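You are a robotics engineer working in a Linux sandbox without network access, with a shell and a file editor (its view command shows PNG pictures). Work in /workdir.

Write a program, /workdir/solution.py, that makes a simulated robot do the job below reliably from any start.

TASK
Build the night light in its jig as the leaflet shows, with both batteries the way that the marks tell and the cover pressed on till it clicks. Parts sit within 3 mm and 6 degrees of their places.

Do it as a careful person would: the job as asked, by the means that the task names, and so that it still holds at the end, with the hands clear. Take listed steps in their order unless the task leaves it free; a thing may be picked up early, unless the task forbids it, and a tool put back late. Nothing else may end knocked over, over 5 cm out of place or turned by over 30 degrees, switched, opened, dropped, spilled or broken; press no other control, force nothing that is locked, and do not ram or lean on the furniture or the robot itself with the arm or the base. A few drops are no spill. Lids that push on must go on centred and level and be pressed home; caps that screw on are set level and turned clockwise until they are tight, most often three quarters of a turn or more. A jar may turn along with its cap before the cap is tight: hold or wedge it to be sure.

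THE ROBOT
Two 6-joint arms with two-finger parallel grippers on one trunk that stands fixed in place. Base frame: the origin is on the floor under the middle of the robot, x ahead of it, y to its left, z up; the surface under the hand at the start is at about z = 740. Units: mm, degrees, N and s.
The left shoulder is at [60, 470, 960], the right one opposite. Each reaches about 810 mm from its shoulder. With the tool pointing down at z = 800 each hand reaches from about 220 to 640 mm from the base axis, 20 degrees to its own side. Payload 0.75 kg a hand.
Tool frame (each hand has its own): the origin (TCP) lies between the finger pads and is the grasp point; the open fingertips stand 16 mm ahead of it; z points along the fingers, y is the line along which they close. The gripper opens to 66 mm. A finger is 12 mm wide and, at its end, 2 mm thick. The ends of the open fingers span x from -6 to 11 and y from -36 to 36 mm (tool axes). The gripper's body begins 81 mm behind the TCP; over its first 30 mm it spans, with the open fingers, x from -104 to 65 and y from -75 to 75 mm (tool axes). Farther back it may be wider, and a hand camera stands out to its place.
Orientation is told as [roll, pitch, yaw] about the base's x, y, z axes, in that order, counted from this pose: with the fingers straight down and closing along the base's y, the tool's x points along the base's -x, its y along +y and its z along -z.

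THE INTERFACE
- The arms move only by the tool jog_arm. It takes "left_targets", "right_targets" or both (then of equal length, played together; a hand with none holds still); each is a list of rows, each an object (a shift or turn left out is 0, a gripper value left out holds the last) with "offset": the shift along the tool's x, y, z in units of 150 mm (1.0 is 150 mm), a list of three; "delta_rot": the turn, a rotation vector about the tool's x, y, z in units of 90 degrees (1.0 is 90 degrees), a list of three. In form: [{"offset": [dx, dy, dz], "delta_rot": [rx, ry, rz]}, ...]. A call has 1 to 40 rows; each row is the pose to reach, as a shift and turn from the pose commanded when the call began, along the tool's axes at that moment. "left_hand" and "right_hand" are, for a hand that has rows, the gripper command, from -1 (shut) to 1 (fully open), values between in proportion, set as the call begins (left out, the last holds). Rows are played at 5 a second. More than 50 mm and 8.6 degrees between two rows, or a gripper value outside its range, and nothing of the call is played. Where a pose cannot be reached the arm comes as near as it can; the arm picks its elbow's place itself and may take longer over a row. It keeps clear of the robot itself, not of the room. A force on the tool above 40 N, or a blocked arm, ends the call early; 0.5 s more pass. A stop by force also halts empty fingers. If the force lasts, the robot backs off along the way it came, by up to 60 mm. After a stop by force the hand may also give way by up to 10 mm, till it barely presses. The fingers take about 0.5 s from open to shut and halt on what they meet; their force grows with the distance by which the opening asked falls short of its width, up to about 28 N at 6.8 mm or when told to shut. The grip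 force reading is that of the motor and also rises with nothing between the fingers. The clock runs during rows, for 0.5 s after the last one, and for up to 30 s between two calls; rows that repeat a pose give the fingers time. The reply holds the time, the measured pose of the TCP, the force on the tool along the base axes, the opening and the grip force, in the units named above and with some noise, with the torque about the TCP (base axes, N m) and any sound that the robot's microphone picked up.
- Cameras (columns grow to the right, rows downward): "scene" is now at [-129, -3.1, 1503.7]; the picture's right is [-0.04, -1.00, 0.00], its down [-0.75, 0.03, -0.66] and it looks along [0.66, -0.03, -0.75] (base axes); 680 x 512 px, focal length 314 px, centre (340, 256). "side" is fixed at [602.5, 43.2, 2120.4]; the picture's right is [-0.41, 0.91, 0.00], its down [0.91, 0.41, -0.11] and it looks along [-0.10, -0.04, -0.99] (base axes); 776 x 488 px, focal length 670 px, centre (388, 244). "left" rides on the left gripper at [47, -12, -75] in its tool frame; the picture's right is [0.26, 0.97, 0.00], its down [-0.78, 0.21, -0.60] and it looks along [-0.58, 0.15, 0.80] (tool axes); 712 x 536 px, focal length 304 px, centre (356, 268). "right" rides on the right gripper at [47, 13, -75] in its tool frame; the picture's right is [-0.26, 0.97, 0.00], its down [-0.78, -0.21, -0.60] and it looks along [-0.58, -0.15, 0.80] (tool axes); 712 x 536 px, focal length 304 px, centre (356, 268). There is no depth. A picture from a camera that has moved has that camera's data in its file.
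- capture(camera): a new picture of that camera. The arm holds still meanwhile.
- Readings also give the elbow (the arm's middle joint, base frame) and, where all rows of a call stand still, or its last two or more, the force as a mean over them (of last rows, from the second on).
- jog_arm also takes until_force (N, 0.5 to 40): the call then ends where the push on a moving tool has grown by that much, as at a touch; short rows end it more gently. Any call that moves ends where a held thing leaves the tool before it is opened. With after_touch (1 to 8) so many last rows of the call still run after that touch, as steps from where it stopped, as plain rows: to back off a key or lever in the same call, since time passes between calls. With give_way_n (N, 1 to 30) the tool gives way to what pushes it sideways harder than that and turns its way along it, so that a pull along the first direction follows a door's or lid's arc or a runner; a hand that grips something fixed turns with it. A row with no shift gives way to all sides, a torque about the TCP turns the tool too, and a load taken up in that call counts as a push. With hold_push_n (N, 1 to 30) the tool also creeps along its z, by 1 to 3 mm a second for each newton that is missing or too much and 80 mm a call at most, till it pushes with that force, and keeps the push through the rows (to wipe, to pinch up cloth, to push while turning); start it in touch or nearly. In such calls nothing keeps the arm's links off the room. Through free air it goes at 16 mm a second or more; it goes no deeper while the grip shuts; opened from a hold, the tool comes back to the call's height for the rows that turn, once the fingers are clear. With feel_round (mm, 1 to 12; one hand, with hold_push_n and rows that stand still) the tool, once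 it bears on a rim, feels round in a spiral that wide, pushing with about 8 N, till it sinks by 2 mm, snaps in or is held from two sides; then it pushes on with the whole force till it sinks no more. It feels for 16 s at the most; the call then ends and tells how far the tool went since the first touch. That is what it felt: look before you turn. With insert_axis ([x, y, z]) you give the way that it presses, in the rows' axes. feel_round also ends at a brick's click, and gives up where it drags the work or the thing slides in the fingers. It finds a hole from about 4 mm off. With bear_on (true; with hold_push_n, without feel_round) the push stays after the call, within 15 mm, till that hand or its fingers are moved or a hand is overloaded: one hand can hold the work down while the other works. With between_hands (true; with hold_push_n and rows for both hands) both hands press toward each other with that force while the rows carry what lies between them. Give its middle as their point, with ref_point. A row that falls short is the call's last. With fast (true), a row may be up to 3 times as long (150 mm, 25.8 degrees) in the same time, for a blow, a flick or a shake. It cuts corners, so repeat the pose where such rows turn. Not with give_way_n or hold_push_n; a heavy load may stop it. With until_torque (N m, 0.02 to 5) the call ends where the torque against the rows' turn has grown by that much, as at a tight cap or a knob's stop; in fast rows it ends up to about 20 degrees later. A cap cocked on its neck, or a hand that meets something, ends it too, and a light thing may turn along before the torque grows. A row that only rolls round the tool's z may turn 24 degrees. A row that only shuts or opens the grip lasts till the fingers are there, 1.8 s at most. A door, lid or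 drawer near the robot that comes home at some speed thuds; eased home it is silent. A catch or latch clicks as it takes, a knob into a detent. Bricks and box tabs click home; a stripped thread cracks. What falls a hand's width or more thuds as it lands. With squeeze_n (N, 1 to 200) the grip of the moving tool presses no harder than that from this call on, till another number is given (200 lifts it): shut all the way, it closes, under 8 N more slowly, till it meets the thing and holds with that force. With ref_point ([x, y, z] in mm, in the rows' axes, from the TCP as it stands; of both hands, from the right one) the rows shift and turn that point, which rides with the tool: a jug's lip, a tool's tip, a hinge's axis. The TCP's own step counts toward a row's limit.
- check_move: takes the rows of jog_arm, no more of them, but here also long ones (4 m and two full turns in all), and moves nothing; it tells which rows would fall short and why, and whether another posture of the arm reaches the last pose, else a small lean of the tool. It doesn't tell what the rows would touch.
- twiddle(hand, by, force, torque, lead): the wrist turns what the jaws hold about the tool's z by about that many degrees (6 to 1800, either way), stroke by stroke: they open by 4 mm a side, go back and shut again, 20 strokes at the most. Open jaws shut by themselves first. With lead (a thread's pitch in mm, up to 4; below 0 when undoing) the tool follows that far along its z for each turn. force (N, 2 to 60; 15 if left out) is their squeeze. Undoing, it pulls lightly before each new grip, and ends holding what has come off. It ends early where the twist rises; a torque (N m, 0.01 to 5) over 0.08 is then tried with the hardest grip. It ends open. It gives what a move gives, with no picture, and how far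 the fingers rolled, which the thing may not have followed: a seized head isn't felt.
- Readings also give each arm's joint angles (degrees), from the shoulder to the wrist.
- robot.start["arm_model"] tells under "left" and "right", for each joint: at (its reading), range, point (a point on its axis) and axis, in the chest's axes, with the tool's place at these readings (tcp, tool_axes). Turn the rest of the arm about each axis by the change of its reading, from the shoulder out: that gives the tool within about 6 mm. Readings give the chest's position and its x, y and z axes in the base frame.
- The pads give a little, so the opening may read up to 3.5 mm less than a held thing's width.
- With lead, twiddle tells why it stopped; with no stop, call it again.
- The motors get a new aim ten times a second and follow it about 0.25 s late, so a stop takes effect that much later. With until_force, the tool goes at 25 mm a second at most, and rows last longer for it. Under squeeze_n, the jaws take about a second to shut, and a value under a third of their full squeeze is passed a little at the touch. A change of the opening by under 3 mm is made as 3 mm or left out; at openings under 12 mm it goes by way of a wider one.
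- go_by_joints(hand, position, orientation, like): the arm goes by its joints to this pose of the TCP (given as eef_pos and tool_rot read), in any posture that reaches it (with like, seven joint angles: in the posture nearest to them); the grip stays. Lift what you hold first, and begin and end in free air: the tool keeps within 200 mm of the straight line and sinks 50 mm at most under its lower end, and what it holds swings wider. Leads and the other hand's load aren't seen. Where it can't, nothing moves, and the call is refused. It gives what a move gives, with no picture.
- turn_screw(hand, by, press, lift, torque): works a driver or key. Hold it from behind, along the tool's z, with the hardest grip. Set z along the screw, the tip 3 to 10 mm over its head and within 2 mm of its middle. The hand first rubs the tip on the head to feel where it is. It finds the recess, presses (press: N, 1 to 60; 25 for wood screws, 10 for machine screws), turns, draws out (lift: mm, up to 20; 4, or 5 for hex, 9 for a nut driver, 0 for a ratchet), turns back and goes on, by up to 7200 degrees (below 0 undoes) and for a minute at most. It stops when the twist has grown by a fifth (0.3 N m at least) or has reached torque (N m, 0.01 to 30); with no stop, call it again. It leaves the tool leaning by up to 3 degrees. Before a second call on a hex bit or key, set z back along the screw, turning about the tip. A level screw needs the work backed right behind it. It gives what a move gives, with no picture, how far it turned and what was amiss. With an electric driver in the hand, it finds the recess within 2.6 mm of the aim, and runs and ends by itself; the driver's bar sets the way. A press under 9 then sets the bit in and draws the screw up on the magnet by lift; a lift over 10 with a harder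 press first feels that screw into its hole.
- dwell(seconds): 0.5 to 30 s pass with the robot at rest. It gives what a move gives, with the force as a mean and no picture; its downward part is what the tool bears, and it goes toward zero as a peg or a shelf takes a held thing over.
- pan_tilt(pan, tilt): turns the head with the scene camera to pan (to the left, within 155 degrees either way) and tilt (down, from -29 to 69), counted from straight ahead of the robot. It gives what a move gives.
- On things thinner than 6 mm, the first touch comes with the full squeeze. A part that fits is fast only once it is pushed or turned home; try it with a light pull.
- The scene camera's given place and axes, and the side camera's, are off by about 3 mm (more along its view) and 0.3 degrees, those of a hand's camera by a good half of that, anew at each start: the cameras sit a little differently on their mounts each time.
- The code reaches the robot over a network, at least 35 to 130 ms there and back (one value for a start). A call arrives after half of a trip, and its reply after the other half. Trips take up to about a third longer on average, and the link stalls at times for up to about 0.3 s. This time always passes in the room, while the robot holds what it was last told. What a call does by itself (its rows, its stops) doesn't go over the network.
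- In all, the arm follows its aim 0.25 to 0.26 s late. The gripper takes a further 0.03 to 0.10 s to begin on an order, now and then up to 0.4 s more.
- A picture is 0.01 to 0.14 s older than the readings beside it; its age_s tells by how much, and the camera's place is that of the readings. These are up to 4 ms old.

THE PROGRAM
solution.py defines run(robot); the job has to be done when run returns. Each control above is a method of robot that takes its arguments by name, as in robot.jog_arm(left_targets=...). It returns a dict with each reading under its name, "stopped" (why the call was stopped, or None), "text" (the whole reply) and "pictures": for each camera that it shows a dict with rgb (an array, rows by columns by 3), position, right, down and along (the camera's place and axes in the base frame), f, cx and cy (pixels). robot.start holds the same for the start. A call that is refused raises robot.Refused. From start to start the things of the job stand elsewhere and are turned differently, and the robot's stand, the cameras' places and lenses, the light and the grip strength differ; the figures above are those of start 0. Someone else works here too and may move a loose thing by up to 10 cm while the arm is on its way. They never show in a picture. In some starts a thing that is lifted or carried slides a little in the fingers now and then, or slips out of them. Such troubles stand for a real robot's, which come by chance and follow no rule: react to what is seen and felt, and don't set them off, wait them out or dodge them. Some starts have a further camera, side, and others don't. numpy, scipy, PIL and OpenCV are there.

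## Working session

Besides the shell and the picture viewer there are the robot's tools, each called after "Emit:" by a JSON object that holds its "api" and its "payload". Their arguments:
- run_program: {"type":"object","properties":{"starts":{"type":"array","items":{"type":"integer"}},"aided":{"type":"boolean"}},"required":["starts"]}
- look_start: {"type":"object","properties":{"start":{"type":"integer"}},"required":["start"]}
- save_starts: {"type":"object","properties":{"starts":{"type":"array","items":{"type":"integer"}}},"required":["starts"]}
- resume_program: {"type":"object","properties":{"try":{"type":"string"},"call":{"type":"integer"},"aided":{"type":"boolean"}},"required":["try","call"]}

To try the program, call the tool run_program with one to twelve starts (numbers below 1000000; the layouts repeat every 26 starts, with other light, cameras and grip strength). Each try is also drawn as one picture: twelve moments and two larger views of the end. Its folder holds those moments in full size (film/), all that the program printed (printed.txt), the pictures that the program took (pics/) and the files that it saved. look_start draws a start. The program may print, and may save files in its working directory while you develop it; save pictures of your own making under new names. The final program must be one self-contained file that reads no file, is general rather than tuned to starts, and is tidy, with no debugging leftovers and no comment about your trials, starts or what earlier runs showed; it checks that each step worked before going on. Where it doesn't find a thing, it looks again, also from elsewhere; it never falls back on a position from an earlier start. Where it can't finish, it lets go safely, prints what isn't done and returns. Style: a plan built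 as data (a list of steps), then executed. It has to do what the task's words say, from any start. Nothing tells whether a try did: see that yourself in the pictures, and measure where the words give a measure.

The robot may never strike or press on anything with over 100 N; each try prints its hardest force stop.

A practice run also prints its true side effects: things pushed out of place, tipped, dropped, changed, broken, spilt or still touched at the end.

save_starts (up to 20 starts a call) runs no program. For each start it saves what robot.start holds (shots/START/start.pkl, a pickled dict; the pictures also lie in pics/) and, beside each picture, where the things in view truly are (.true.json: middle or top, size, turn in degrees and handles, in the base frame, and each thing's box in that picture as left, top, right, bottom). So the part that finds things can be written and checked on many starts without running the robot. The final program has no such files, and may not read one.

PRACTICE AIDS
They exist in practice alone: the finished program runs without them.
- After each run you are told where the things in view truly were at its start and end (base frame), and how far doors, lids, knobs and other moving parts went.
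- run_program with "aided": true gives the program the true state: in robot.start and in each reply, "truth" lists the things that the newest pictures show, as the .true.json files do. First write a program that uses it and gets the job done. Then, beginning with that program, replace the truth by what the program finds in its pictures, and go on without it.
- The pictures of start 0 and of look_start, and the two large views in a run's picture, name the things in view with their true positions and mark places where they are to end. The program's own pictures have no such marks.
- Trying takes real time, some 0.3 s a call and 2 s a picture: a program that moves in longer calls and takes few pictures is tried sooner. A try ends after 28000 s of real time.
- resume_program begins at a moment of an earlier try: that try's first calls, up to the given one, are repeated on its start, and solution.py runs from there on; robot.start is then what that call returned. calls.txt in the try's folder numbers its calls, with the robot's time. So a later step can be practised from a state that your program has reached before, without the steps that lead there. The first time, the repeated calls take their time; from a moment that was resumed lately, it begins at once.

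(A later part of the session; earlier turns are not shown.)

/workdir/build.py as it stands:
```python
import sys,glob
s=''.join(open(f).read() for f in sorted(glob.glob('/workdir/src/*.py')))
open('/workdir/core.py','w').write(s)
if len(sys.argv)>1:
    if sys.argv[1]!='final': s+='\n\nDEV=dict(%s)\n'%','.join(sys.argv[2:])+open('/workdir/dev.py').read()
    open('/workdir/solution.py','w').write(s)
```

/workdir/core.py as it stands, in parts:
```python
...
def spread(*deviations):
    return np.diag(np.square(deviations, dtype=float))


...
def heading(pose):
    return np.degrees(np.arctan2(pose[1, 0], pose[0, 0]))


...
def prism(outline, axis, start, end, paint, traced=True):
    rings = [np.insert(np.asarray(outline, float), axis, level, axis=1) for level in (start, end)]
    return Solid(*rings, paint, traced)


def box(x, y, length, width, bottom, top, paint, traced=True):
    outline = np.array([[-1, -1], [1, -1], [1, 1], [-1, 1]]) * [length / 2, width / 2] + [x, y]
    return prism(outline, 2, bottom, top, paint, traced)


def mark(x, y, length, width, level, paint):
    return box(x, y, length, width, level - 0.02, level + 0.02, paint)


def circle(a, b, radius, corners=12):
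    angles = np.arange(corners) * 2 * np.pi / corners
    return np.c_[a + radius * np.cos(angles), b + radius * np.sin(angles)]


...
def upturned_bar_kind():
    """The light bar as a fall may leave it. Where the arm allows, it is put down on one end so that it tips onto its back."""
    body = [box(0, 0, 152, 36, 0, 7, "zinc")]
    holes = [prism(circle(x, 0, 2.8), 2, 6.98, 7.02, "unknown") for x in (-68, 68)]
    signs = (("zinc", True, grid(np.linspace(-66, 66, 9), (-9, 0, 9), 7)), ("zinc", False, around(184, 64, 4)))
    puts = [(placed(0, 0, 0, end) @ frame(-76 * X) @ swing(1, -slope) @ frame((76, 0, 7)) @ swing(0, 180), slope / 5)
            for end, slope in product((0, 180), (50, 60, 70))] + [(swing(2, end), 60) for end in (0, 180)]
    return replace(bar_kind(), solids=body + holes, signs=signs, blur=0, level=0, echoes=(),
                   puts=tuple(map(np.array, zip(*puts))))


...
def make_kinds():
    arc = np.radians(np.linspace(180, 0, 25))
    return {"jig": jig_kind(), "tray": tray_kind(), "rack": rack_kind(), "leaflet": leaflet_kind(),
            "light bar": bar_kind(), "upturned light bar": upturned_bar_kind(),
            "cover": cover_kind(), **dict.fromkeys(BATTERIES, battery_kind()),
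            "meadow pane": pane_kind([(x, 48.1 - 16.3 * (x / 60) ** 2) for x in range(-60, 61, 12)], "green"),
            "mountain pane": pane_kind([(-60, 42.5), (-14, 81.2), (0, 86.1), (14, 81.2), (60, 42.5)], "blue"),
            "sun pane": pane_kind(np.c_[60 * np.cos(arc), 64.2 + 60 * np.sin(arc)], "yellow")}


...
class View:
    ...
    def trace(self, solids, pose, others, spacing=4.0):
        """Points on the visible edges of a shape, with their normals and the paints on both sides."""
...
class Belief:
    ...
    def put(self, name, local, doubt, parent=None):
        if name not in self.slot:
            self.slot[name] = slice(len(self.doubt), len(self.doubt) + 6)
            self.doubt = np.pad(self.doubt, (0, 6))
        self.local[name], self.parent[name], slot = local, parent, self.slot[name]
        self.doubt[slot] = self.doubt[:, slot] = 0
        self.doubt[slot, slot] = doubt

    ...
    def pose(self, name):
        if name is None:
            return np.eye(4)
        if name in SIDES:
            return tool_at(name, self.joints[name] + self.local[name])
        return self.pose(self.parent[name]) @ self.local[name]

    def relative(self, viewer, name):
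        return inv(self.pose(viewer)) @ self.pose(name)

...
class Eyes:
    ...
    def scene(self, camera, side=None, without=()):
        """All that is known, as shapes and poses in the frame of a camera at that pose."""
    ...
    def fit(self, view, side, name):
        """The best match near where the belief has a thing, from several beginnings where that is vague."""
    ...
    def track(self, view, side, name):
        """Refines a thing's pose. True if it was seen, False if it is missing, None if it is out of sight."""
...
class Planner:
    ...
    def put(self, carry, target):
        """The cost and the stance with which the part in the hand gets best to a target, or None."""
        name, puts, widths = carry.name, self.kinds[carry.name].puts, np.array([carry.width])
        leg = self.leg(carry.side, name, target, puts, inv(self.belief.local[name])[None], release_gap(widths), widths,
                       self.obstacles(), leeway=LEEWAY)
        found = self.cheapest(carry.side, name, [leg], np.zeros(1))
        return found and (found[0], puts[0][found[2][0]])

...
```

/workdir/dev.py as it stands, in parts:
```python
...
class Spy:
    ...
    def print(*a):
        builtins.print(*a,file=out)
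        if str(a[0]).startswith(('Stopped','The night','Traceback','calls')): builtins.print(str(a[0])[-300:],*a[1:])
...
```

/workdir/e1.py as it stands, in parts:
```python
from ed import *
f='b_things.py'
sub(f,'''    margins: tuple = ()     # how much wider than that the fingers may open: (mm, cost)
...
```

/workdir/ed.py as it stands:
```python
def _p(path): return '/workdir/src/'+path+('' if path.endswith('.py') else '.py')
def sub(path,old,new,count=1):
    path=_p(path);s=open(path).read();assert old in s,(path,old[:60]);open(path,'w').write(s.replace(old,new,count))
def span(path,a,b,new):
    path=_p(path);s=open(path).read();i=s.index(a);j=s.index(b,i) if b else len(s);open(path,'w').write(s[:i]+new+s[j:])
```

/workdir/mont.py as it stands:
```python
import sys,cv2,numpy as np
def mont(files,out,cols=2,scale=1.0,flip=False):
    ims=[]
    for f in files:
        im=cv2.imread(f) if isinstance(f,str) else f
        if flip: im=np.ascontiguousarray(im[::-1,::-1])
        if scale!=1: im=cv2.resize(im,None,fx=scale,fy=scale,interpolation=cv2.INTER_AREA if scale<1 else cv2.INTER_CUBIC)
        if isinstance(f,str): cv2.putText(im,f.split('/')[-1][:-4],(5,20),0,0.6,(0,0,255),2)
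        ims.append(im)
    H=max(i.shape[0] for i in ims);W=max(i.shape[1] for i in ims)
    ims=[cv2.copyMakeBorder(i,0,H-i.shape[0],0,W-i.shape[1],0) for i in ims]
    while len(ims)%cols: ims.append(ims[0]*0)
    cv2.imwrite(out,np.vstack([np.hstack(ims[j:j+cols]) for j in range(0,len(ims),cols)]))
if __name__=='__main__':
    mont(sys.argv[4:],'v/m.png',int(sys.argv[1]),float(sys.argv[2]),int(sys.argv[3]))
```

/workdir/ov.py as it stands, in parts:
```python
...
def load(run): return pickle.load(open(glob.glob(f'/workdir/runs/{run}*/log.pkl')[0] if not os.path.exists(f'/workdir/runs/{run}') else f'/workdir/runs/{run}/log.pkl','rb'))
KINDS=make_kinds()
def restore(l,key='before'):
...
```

View /workdir/v/m.png

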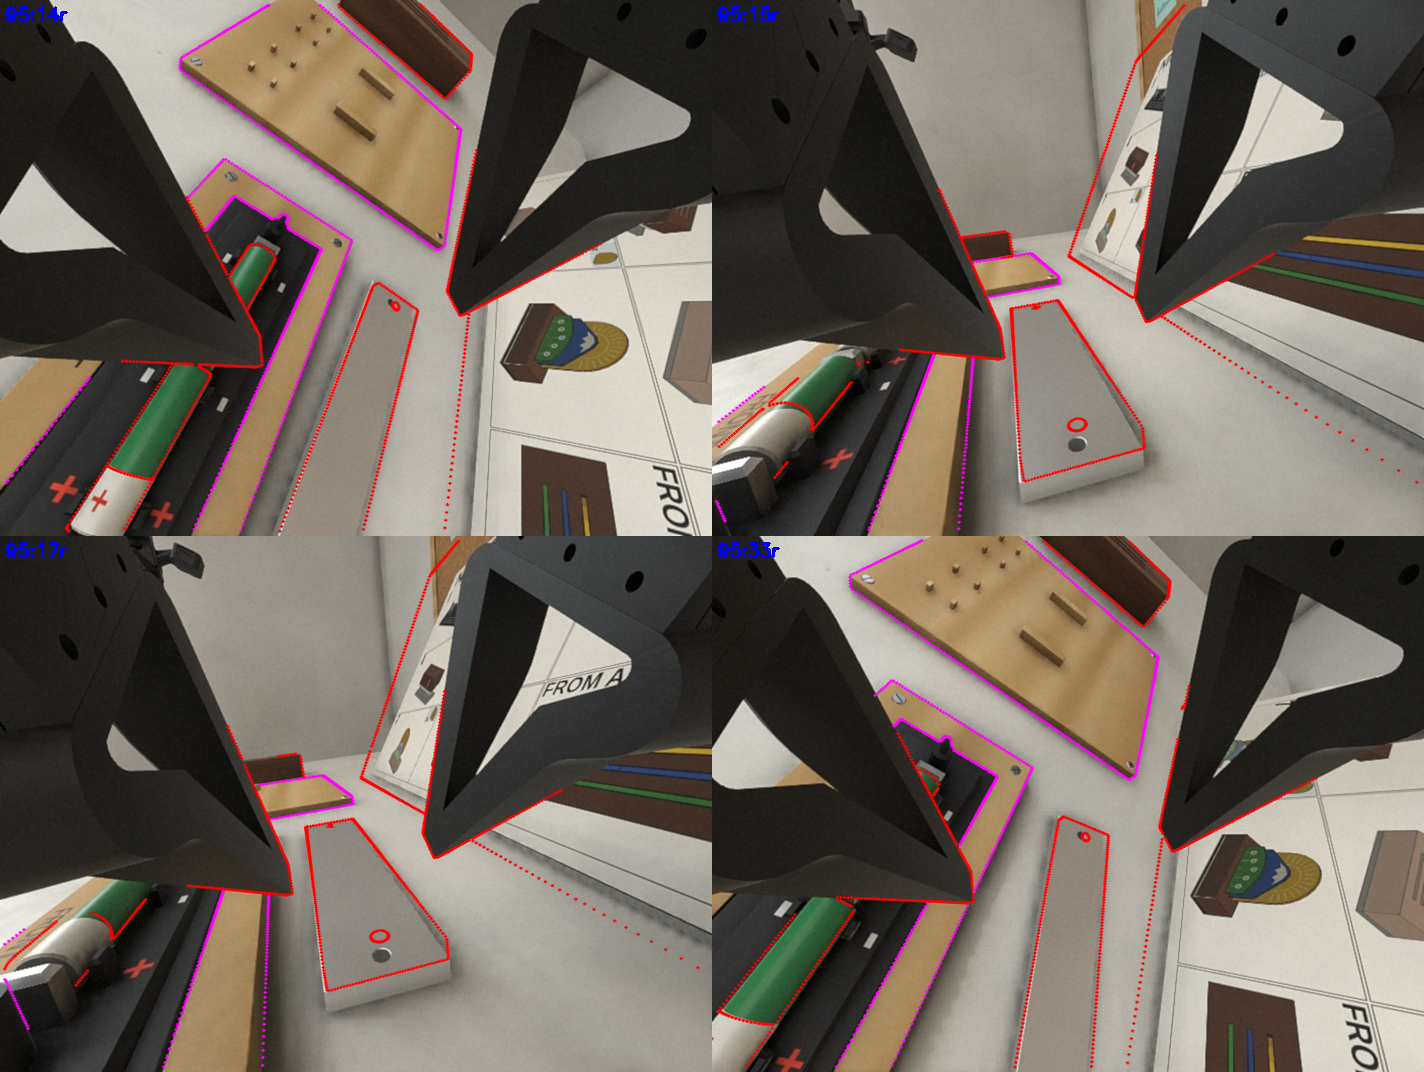

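```bash
cd /workdir && cat src/c_vision.py; cat t3.py
```

```text
# ---------------------------------------------------------------- seeing

def tone(rgb):
    """Brightness and two hue values of white-balanced colours."""
    total = np.maximum(rgb.sum(-1), 0) + 0.25
    red, green, blue = np.moveaxis(rgb, -1, 0)
    return np.stack([np.log(total), (red - green) / total, (green - blue) / total], -1)


TONES = tone(np.array([colour for colour, _, _ in PAINTS.values()]))
PALE = np.isin(list(PAINTS), ("table", "white", "metal", "unknown"))
SPREADS = np.array([(light, hue, hue) for _, light, hue in PAINTS.values()])


def mismatch(tones, paint):
    return np.sum(((tones - TONES[paint]) / SPREADS[paint]) ** 2, -1)


def table_white(rgb):
    """The colour of the brighter part of the table, which fills much of every picture."""
    pixels = rgb[::4, ::4].reshape(-1, 3).astype(float)
    pixels = pixels[pixels.sum(1) > np.percentile(pixels.sum(1), 55)]
    grey = np.ptp(pixels, axis=1) / pixels.max(1)
    return np.percentile(pixels[grey <= np.percentile(grey, 60)], 60, axis=0)


class View:
    """A picture with its lens; all geometry here is in the camera's frame."""

    def __init__(self, picture, white=None):
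        self.pose = frame(picture["position"], Rotation.from_matrix(
            np.c_[picture["right"], picture["down"], picture["along"]]).as_matrix())
        self.f, self.centre = picture["f"], np.array([picture["cx"], picture["cy"]]) - 0.5
        self.white = table_white(picture["rgb"]) if white is None else white
        self.rgb = cv2.GaussianBlur((picture["rgb"] / self.white).astype(np.float32), (0, 0), 0.6)
        self.size = np.array(self.rgb.shape[1::-1])

    def project(self, points):
        return self.centre + self.f * points[..., :2] / np.maximum(points[..., 2:], 1e-3)

    def rays(self, pixels):
        flat = (pixels - self.centre) / self.f
        return unit(np.concatenate([flat, np.ones_like(flat[..., :1])], -1))

    def inside(self, pixels, margin=3):
        return np.all((pixels > margin) & (pixels < self.size - 1 - margin), -1)

    def colours(self, pixels):
        grid = pixels.astype(np.float32).reshape(-1, pixels.shape[-2], 2)
        found = cv2.remap(self.rgb, grid, None, cv2.INTER_LINEAR, borderMode=cv2.BORDER_REPLICATE)
        return found.reshape(pixels.shape[:-1] + (3,))

    def trace(self, solids, pose, others, spacing=4.0):
        """Points on the visible edges of a shape, with their normals and the paints on both sides."""
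        eye = inv(pose)[:3, 3]
        ends = np.vstack([solid.edges[solid.outline(eye)] for solid in solids if solid.traced])
        seen = apply(pose, ends)
        length = np.linalg.norm(ends[:, 1] - ends[:, 0], axis=1) * self.f / np.maximum(seen[..., 2].mean(1), 60)
        counts = np.clip(np.round(length / spacing), 1, 120).astype(int)
        edge = np.repeat(np.arange(len(ends)), counts)
        share = (np.arange(len(edge)) - (np.cumsum(counts) - counts)[edge] + 0.5) / counts[edge]
        along = ends[edge, 1] - ends[edge, 0]
        points = ends[edge, 0] + share[:, None] * along
        seen = apply(pose, points)
        pixels = self.project(seen)
        tangent = self.project(apply(pose, points + 1e-3 * along)) - pixels
        weight = np.minimum(np.linalg.norm(tangent, axis=1) * 1e3 / counts[edge] / spacing, 1)
        keep = (seen[:, 2] > 15) & self.inside(pixels, 4) & (weight > 0.15)
        points, seen, pixels, weight = points[keep], seen[keep], pixels[keep], weight[keep]
        normals = unit(tangent[keep] @ [[0, 1], [-1, 0]])
        probes = pixels + np.array([0, -0.4, 0.4, -1.8, 1.8])[:, None, None] * normals
        depth, paint = cast([(solids, pose)] + others, np.zeros(3), self.rays(probes).reshape(-1, 3))
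        depth, paint = depth.reshape(5, -1), paint.reshape(5, -1)
        keep = (depth[0] > np.linalg.norm(seen, axis=1) - 0.5) & (paint[1] != paint[2])
        keep &= (paint[1] == paint[3]) & (paint[2] == paint[4])
        if solids[0].paint != PAINT["finger"]:
            keep &= np.all(paint != PAINT["finger"], 0)
        return points[keep], pixels[keep], normals[keep], paint[1:3, keep], weight[keep]

    def search(self, pixels, normals, paints, reach):
        """Along each normal, the offset of the best edge between the two paints, and its merit."""
        pace = 0.5 if reach < 12 else 1.0
        side, slope = int(2 / pace), int(1 / pace)
        steps = np.arange(-round(reach / pace) - side, round(reach / pace) + side + 1) * pace
        line = pixels[:, None] + steps[:, None] * normals[:, None]
        tangent = (normals @ [[0, 1], [-1, 0]])[:, None]
        profile = sum(self.colours(line + k * tangent) for k in (-1, 0, 1)) / 3
        change = np.linalg.norm(np.roll(profile, -slope, 1) - np.roll(profile, slope, 1), axis=2)
        tones = tone(profile)
        before, after = tones[:, :-2 * side], tones[:, 2 * side:]
        first, second = paints[0][:, None], paints[1][:, None]
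        misfit = [np.minimum(mismatch(here, paint), np.where(paint == PAINT["table"], 4, 99))
                  + 2 * (paint == PAINT["unknown"]) for here, paint in ((before, first), (after, second))]
        wanted = unit((TONES[second] - TONES[first]) * [1, 6, 6])
        agree = np.sum(unit((after - before) * [1, 6, 6]) * wanted, -1)
        agree = np.where((first == PAINT["unknown"]) | (second == PAINT["unknown"]), 1, np.clip(agree + 0.3, 0, 1))
        lower, middle, upper = (change[:, side + k:len(steps) - side + k] for k in (-1, 0, 1))
        merit = (middle >= lower) * (middle > upper) * middle ** 2 / (middle ** 2 + 0.1 ** 2)
        merit *= agree * np.exp(-(misfit[0] + misfit[1]) / 10) * self.inside(line[:, side:-side], 1)
        best = np.arange(len(pixels)), np.argmax(merit * np.exp(-(steps[side:-side] / reach) ** 2), 1)
        bend = np.minimum(lower[best] - 2 * middle[best] + upper[best], -1e-6)
        shift = np.clip(0.5 * (lower[best] - upper[best]) / bend, -0.5, 0.5)
        return steps[side:-side][best[1]] + pace * shift, merit[best]


class Fit:
    """The pose of a shape in a picture, drawn from a guess toward the edges that are seen.

    share tells how much of its clear outline was found and count at how many points; expected is that
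    outline's length in points. knowledge and pull are the normal equations of the edges alone.
    """

    def __init__(self, view, solids, guess, doubt, others, start, leeway):
        """doubt is the guess's covariance, as a twist in the shape's frame; the search from start takes leeway of it."""
        self.pose, self.share, self.count, self.expected, self.surprise = start, 0.0, 0.0, 0.0, 0.0
        trust = np.linalg.inv(doubt)
        for reach in self.reaches(view, solids, leeway ** 2 * doubt):
            points, pixels, normals, paints, weight = view.trace(solids, self.pose, others, 4 + reach / 6)
            if len(points) < 6:
                self.share = self.count = 0.0
                return
            offsets, merit = view.search(pixels, normals, paints, reach)
            targets = pixels + offsets[:, None] * normals
            for width in np.array([0.6, 0.4, 0.25, 0.2]) * reach:
                seen = apply(self.pose, points)
                error = np.sum((targets - view.project(seen)) * normals, 1)
                slopes = self.slopes(view, points, normals)
                worth = weight * merit / (1 + (error / max(width, 0.7)) ** 2) ** 2 / (0.8 + reach / 8) ** 2
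                self.knowledge, pull = slopes.T * worth @ slopes, slopes.T @ (worth * error)
                step = np.linalg.solve(self.knowledge + trust, pull - trust @ to_twist(inv(guess) @ self.pose))
                self.pose, self.pull = self.pose @ from_twist(step), pull - self.knowledge @ step
            clear = weight * ~(PALE[paints[0]] & PALE[paints[1]])
            self.count, self.expected = np.sum(clear * (np.abs(error) < 1.2) * (merit > 0.15)), clear.sum()
            self.share = self.count / max(self.expected, 1)
        moved = to_twist(inv(guess) @ self.pose)
        self.surprise = np.sqrt(moved @ trust @ moved)

    @property
    def merit(self):
        return self.count - (self.expected - self.count) - self.surprise ** 2

    def slopes(self, view, points, normals):
        """How far each point moves along its normal in the picture, for a twist of the shape."""
        seen = apply(self.pose, points)
        depth = np.maximum(seen[:, 2:], 30)
        shift = np.c_[normals, -np.sum(normals * seen[:, :2], 1) / depth[:, 0]] * view.f / depth @ self.pose[:3, :3]
        return np.c_[shift, np.radians(np.cross(points, shift))]

    def reaches(self, view, solids, doubt):
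        """Search widths in pixels, from what the doubt allows down to a narrow one."""
        corners = np.vstack([solid.corners for solid in solids if solid.traced])
        corners = corners[view.inside(view.project(apply(self.pose, corners)), -80)]
        if not len(corners):
            return []
        slopes = np.vstack([self.slopes(view, corners, np.tile(way, (len(corners), 1))) for way in np.eye(2)])
        widest = np.clip(2.5 * np.sqrt(np.percentile(np.sum(slopes @ doubt * slopes, 1), 80)), 6, 60)
        return np.geomspace(widest, 3, int(np.log(widest / 3) / 0.45) + 2)


def hunt(view, camera, kind, hidden):
    """The places of a kind of thing on the table, the likeliest first.

    hidden marks the pixels that show something else and so tell nothing.
    """
    x0, x1, y0, y1 = WORK_AREA
    xs, ys = np.arange(x0, x1, kind.pitch), np.arange(y0, y1, kind.pitch)
    centres, back = grid(xs, ys, TABLE_TOP + kind.level), inv(camera)
    blur = kind.blur * view.f * max(-camera[2, 2], 0.6) / (camera[2, 3] - TABLE_TOP)
    tones = tone(cv2.GaussianBlur(view.rgb, (0, 0), blur) if blur else view.rgb)
    misfits = {paint: np.pad(np.where(hidden, 0.5, np.clip(mismatch(tones, PAINT[paint]) / 8 - 0.25, 0, 1)), 1,
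                             constant_values=0.5) for paint, _, _ in kind.signs}

    def misfit(paint, present, points):
        pixels = np.clip(np.round(view.project(apply(back, points))) + 1, 0, view.size + 1).astype(int)
        found = misfits[paint][pixels[..., 1], pixels[..., 0]]
        return found if present else 1 - found

    paint, present, points = kind.signs[0]
    near = (misfit(paint, present, centres + points[:, 2].mean() * Z) < 0.4).reshape(len(xs), -1).astype(np.uint8)
    span = 2 * int(np.linalg.norm(points[:, :2], axis=1).min() / kind.pitch) + 5
    centres = centres[cv2.dilate(near, np.ones((span, span), np.uint8)).ravel() > 0]
    weights = [1.0] + [1 / (len(kind.signs) - 1)] * (len(kind.signs) - 1)
    costs = np.array([sum(weight / 2 * misfit(paint, present, centres[:, None] + apply(swing(2, yaw), points)).mean(1)
                          for weight, (paint, present, points) in zip(weights, kind.signs)) for yaw in kind.yaws])
    places = []
    while len(places) < 3 and costs.size and costs.min() < 0.42:
        yaw, best = np.unravel_index(np.argmin(costs), costs.shape)
        nearby = np.linalg.norm(centres - centres[best], axis=1) < 20
        turned = (np.array(kind.yaws) - kind.yaws[yaw] + 90) % 180 - 90
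        same_way = np.abs((np.array(kind.yaws) - kind.yaws[yaw] + 180) % 360 - 180) < (181 if kind.two_ended else 30)
        weight = np.maximum(costs[yaw, best] + 0.03 - costs[:, nearby], 0) * (same_way & (np.abs(turned) < 30))[:, None]
        weight /= weight.sum()
        places.append(placed(*weight.sum(0) @ centres[nearby], kind.yaws[yaw] + weight.sum(1) @ turned))
        costs[:, nearby] = 1
    return places
from ov import *
import sys
L=load(sys.argv[1])['looks']
for i in map(int,sys.argv[2:]):
    l=L[i];e,v,p=restore(l,'before');side=l['side'];b=e.belief
    for n in l['tracked']:
        x=b.relative(side+' camera',n);f=e.fit(v,side,n)
        print(i,n,'%.2f of %.0f s%.1f'%(f.share,f.expected,f.surprise),'sd',np.sqrt(np.diag(b.relative_doubt(side+' camera',n))),'move',to_twist(inv(x)@f.pose))
        e.track(v,side,n)
    print('   hand',to_twist(b.local[side+' hand']),'joints',b.local[side],'cam',to_twist(inv(e.mounts[side])@b.local[side+' camera']))
```

```bash
cd /workdir && python - <<'E'
from ed import *
sub('b_things','''    body = [box(0, 0, 152, 36, 0, 7, "zinc")]
    holes = [prism(circle(x, 0, 2.8), 2, 6.98, 7.02, "unknown") for x in (-68, 68)]
''','''    solids = [box(0, 0, 152, 36, 0, 7, "unknown", False), mark(0, 0, 152, 36, 7.02, "zinc")]
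    solids += [prism(circle(x, 0, 2.3), 2, 7, 7.08, "unknown") for x in (-68, 68)]
''')
sub('b_things','solids=body + holes, signs','solids=solids, signs')
E
python build.py; cat ov.py | head -40; cat > t_u6.py <<'E'
from ov import *
L=load('032_start95')['looks'];N='upturned light bar'
e,v,p=restore(L[14],'before');b=e.belief
tiles=[]
for i in (14,15,16,17):
    e2,v,p=restore(L[i],'before');b2=e2.belief
    if i>14: 
        b2.put(N,last,spread(1.5,1.5,1,.5,.5,1))
    for n in ('jig','tray'): e2.track(v,'right',n)
    f=e2.fit(v,'right',N);r=e2.track(v,'right',N);last=b2.pose(N);print(i,r,'%.2f of %.0f s%.1f'%(f.share,f.expected,f.surprise),last[:3,3],heading(last),'jig',b2.pose('jig')[:3,3])
    pts,pix,*_=v.trace(KINDS[N].solids,b2.relative('right camera',N),e2.scene(b2.pose('right camera'),'right',(N,)))
    im=np.clip(v.rgb*220,0,255).astype(np.uint8).copy()
    for q in pix: cv2.circle(im,tuple(np.round(q).astype(int)),1,(255,0,0),-1)
    tiles.append(im[236:,150:550])
cv2.imwrite('v/m.png',cv2.resize(np.vstack([np.hstack(tiles[:2]),np.hstack(tiles[2:])]),None,fx=1.5,fy=1.5)[...,::-1])
E
python t_u6.py
```

```text
"""python ov.py run look... : overlays"""
import pickle,sys,glob,os
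from core import *
from mont import mont
np.set_printoptions(precision=2,suppress=True,linewidth=200)
class Fake: pass
def load(run): return pickle.load(open(glob.glob(f'/workdir/runs/{run}*/log.pkl')[0] if not os.path.exists(f'/workdir/runs/{run}') else f'/workdir/runs/{run}/log.pkl','rb'))
KINDS=make_kinds()
def restore(l,key='before'):
    st=l.get(key) or l['before']
    import copy;st=copy.deepcopy(st)
    arms=Arms.__new__(Arms);arms.arms={}
    for s,d in st['arms'].items(): a=Arm.__new__(Arm);a.__dict__=d;arms.arms[s]=a
    b=Belief.__new__(Belief);b.__dict__=st['belief']
    e=Eyes(arms,b,KINDS);e.whites=st['whites'];e.mounts=st['mounts'];e.__dict__.update(st.get('eyes',{}))
    pic=dict(l['pic']);pic['rgb']=cv2.imdecode(pic['rgb'],1)
    return e,View(pic,st['whites'].get(l['side'])),pic
def draw(e,view,pic,side,names=None,scale=2,crop=None,size=None,lines=True):
    cam=view.pose if side=='scene' else e.belief.pose(side+' camera')
    im=cv2.resize(np.ascontiguousarray(pic['rgb'][:,:,::-1]),None,fx=scale,fy=scale,interpolation=cv2.INTER_CUBIC)
    for n in (names or e.known()+([side+' hand'] if side!='scene' else []))*lines:
        solids=e.kinds[n].solids if n in e.kinds else finger_solids(round(2*e.arms[side].gap)/2)
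        if n=='leaflet': solids=[Solid(solids[0].corners[:4],solids[0].corners[4:],'led')]
        pts,pix,nor,paints,w=view.trace(solids,inv(cam)@e.belief.pose(n),e.scene(cam,side,(n,)),3)
        for p in pix: cv2.circle(im,tuple(np.round(((p+.5)*scale-.5)*8).astype(int)),7,(255,0,255) if n in FIXTURES else (0,0,255),-1,cv2.LINE_AA,3)
    if crop is not None:
        c=view.project(apply(inv(cam),crop))*scale;c=np.clip(c,np.array(size)/2,np.array(im.shape[1::-1])-np.array(size)/2)
        im=cv2.getRectSubPix(im,size,(float(round(c[0])),float(round(c[1]))))
    return im if side=='scene' else np.ascontiguousarray(im[::-1,::-1])
if __name__=='__main__':
    opts=dict(a.split('=') for a in sys.argv[1:] if '=' in a);ims=[]
    for a in [a for a in sys.argv[1:] if '=' not in a]:
        if not a.isdigit(): L=load(a)['looks'];run=a;continue
        l=L[int(a)];e,view,pic=restore(l,opts.get('key','after'))
        at=opts.get('at');at=l['tracked'][-1] if at=='last' else at and next(n for n in e.known() if at in n)
        im=draw(e,view,pic,l['side'],None,float(opts.get('scale',1)),at and apply(e.belief.pose(at),[0,0,float(opts.get('z',0))]),tuple(map(int,opts.get('size','600x450').split('x'))),opts.get('lines','1')=='1')
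        cv2.putText(im,run.split('start')[-1]+':'+a+l['side'][0],(5,20),0,0.6,(255,0,0),2);ims.append(im)
    mont(ims,'v/m.png',int(opts.get('cols',2)))
14 True 0.93 of 164 s1.9 [622.86 -93.12 740.78] -94.04609887079762 jig [ 538.23 -104.74  740.68]
15 True 0.71 of 156 s1.3 [ 622.63 -101.4   741.47] -94.01928455782173 jig [ 538.47 -104.65  740.56]
16 True 0.78 of 172 s0.8 [ 622.55 -101.08  741.03] -94.17427978252057 jig [ 538.5  -104.71  740.48]
17 True 0.77 of 170 s0.8 [ 622.59 -100.93  740.87] -94.19334547725435 jig [ 538.49 -104.66  740.44]
```

View /workdir/v/m.png

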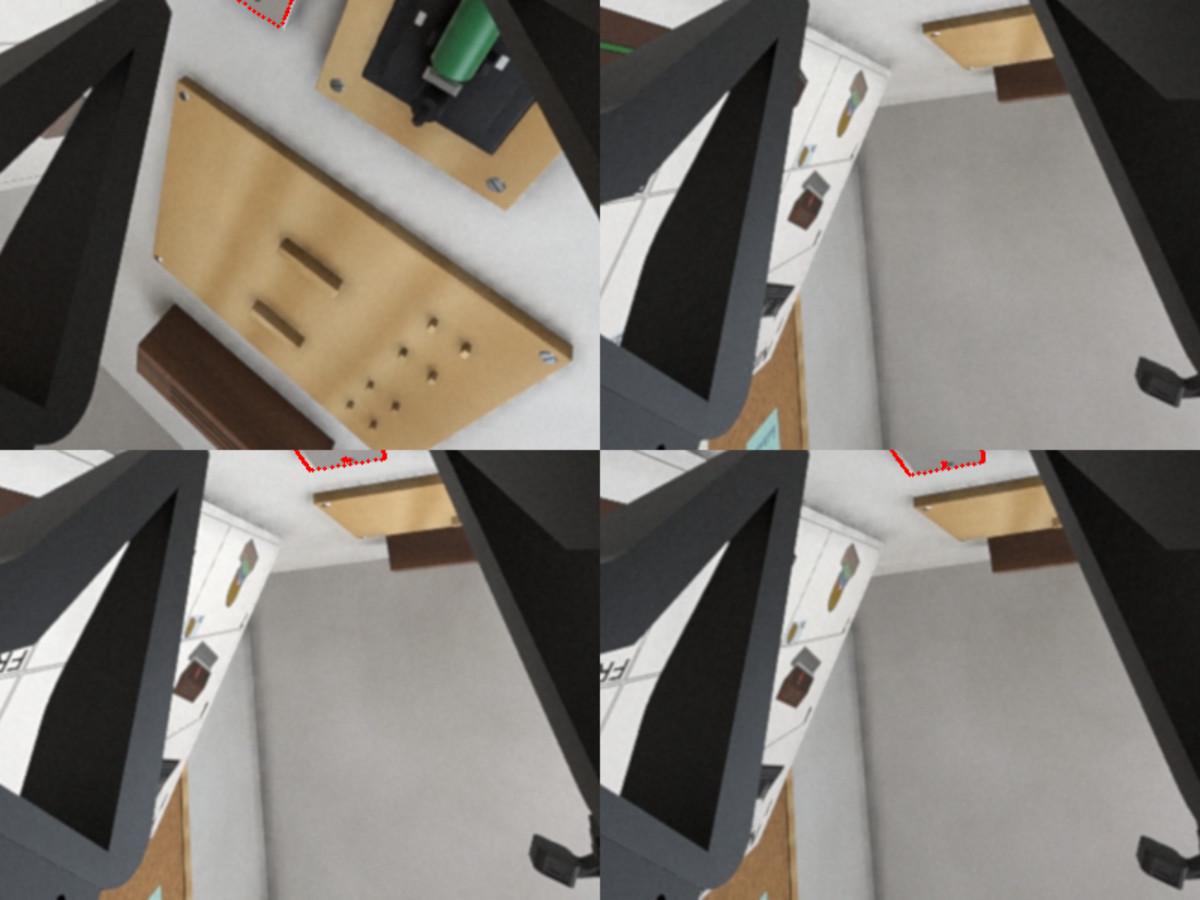

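```bash
cd /workdir && python build.py dev "resume=('028_start95',42)" rounds=7 until=7
```

```text
(no output)
```

Emit:
{"api": "resume_program", "payload": {"try": "028_start95", "call": 137, "aided": true}}

```text
start 95: the program ran to its end; ended at 615 s after 125 calls; force stops 0; side effects: none; picture: runs/033_start95/film.png
truly, at the start (base frame, mm): light bar middle [550.0, 160.0, 759.0], turned -90.0 degrees; meadow pane middle [485.0, -350.0, 776.0], turned -90.0 degrees; mountain pane middle [550.0, -350.0, 795.0], turned -90.0 degrees; sun pane middle [615.0, -350.0, 814.0], turned -90.0 degrees; battery middle [418.0, -95.0, 747.0], turned 117.0 degrees; battery middle [613.0, -197.0, 747.0], turned 142.0 degrees; wooden cover middle [553.0, 342.0, 761.0], turned 2.0 degrees; night light chassis middle [540.0, -100.0, 764.0], turned -90.0 degrees
truly, at the end (base frame, mm): light bar middle [540.0, -100.0, 777.0], turned -90.0 degrees; meadow pane middle [485.0, -350.0, 776.0], turned -90.0 degrees; mountain pane middle [550.0, -350.0, 795.0], turned -90.0 degrees; sun pane middle [615.0, -350.0, 814.0], turned -90.0 degrees; battery middle [540.0, -71.0, 765.0], turned -90.0 degrees; battery middle [540.0, -129.0, 765.0], turned -91.0 degrees; wooden cover middle [553.0, 342.0, 761.0], turned 2.0 degrees; night light chassis middle [540.0, -100.0, 764.0], turned -90.0 degrees; leaflet middle [816.0, -5.0, 873.0], turned -93.0 degrees
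The night light is built.
calls 262 pictures 49 real 550 cpu 144 MB 332
```

```bash
cd /workdir && grep -v "^ look\|~travel\|search .* False\|light bar False" runs/033_start95/dev.txt | cut -c1-190 | head -70
```

```text
resumed at call 137
== 0 seat light bar #137
 - locate #137
 survey 1 (#142) light  585 -207 -97
 - locate #164
 survey 13 (#168) upturn 610 -90 -93
    ~14 upturned light bar True 0.92 of 163 s1.9 moved [ 2.  12.7  1.5  1.2  0.  -1.5] 
   plan upturned light bar right w36/42 cost 26.0 along 53 z 5 lean -42 cam down roll 0 REST [ 340. -180.] -60 (28 s)
 - pick #170
    ?15 upturned light bar True 0.69 of 149 s1.4 / 0.78 of 166 s1.3 moved [ 8.7  0.4  1.5 -0.7 -0.2  0.1] 
   TROUBLE #174 the upturned light bar is not where it was
 - locate #174
 survey 16 (#177) light  582 -208 -89
 - locate #200
 survey 28 (#204) upturn 610 -90 -94
    ~29 upturned light bar True 0.93 of 164 s1.9 moved [ 2.7 12.4  1.3  1.1 -0.  -0.1] 
   plan upturned light bar right w36/47 cost 29.0 along 54 z 3 lean -34 cam down roll 3 REST [ 340. -180.] -60 (22 s)
 - pick #206
    ~30 upturned light bar True 0.70 of 154 s1.8 moved [-0.1  0.4 -0.7 -0.5 -0.2  0. ] 
   ~trim [-10.4  -1.3 -16.9  -0.1   0.4  -0.1]
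    ~31 upturned light bar True 0.74 of 148 s1.2 moved [ 0.1 -0.  -0.3 -0.2 -0.   0. ] 
   ~trim [-12.3  -1.8 -17.6   0.3   0.    0.2]
    ~32 upturned light bar True 0.72 of 151 s1.1 moved [ 0.1  0.  -0.2 -0.1 -0.1 -0. ] 
   ~trim [-4.8  0.6 -5.6 -0.1 -0.3 -0.3]
   gap 34.6 F 33.0 off plan [ 0.6  0.1 -0.5 -0.2  0.2  0.1]
 - lay_down #218
    ~33 upturned light bar True 0.86 of 118 s1.5 moved [-1.6 -0.2 -3.9  1.5 -2.4  0.2] vs truth [-3.2 -1.1  1.5] 0.3
 - release #224
 - locate #226
 survey 34 (#229) light  316 -145 -58
    ~35 light bar True 1.00 of 368 s1.0 moved [ 7.3  3.6 -0.5 -0.1 -0.2  0.3] vs truth [-1.8 -2.4  0.3] -1.0
   plan light bar right w36/47 cost 2.1 along -1 z 3 lean -12 cam up roll 0  (1 s)
 - pick #232
    ~36 light bar True 1.00 of 485 s0.7 moved [ 0.2 -0.2 -0.3  0.   0.1  0. ] vs truth [-1.8 -2.5  0.3] -1.0
   ~trim [  4.2  -0.7 -18.5  -0.    0.   -0.2]
    ~37 light bar True 1.00 of 514 s0.5 moved [ 0.  -0.1  0.   0.   0.   0. ] vs truth [-1.8 -2.5  0.4] -0.9
   ~trim [  4.4  -0.2 -18.6   0.   -0.    0. ]
    ~38 light bar True 1.00 of 513 s1.0 moved [ 0.1 -0.1 -0.1  0.   0.   0. ] vs truth [-1.8 -2.6  0.4] -0.9
   ~trim [ 1.6 -0.5 -5.5  0.2  0.  -0. ]
   gap 34.6 F 33.3 off plan [ 0.2 -0.2 -0.9 -0.4  0.   0.1]
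 - insert #243
   misfit 38 over 30.2 beside 1.6 [ 0.6  1.3 30.2  0.4  0.1  0. ] vs truth [-1.2 -4.2 -1. ] -0.4
    ~39 light bar True 0.96 of 321 s0.3 moved [ 0.5  0.2 -0.   0.2  0.2 -0. ] vs truth [-1.1 -4.7 -1.1] -0.5
    ~40 light bar True 0.99 of 758 s1.4 moved [-0.7 -0.   0.4  0.   0.   0.1] vs truth [-1.2 -4.2 -1.1] -0.4
   ~trim [ 1.4  0.3 19.2  0.3  0.1 -0.1]
    ~41 light bar True 0.99 of 322 s0.7 moved [ 0.1  0.  -0.2 -0.1  0.  -0.1] vs truth [-1.3 -5.  -0.1] -0.6
    ~42 light bar True 0.99 of 763 s0.5 moved [-0.   0.   0.1  0.1  0.   0. ] vs truth [-1.3 -5.1 -0.6] -0.6
   ~trim [ 0.5  0.6 18.7  0.1  0.   0.1]
    ~43 light bar True 0.99 of 325 s0.8 moved [ 0.2  0.   0.  -0.1  0.  -0. ] vs truth [-2.  -4.1 -0.5] -0.4
    ~44 light bar True 0.99 of 764 s0.4 moved [-0. -0.  0.  0. -0.  0.] vs truth [-0.8 -4.3 -0.8] -0.4
   peck [-0.1  0.1 -0.4  0.1 -0.1 -0.1]
    ~45 light bar True 0.96 of 340 s0.5 moved [ 0.2  0.3 -0.3 -0.1  0.  -0. ] vs truth [-1.3 -4.6 -0.8] -0.6
    ~46 light bar True 1.00 of 775 s0.5 moved [-0.1 -0.1  0.   0.1 -0.   0. ] vs truth [-1.2 -4.5 -1. ] -0.6
   misfit 46 over -0.9 beside 0.6 [ 0.   0.5 -0.9  0.1 -0.  -0.1] vs truth [-1.2 -4.5 -1. ] -0.6
 - release #258
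 - locate #260
    ~47 light bar True 0.96 of 367 s3.4 moved [-0.8  2.3  3.8  0.6  0.3 -0.2] vs truth [-1.2 -4.9 -1.2] -0.6
    ~48 light bar True 1.00 of 660 s1.3 moved [-0.6  0.   0.2 -0.   0.   0. ] vs truth [-1.2 -4.5 -1. ] -0.6
   misfit 48 over -0.8 beside 0.5 [ 0.1  0.4 -0.8 -0.1 -0.  -0.1] vs truth [-1.2 -4.5 -1. ] -0.6
   misfit 48 over -0.8 beside 0.5 [ 0.1  0.4 -0.8 -0.1 -0.  -0.1] vs truth [-1.2 -4.5 -1. ] -0.6
   misfit 48 over -0.8 beside 0.5 [ 0.1  0.4 -0.8 -0.1 -0.  -0.1] vs truth [-1.2 -4.5 -1. ] -0.6
The night light is built.
calls 262 pictures 49 real 550 cpu 144 MB 332
```

```bash
cd /workdir && mkdir -p old/src_033 && cp src/*.py old/src_033/ && python build.py dev rounds=20
```

```text
(no output)
```

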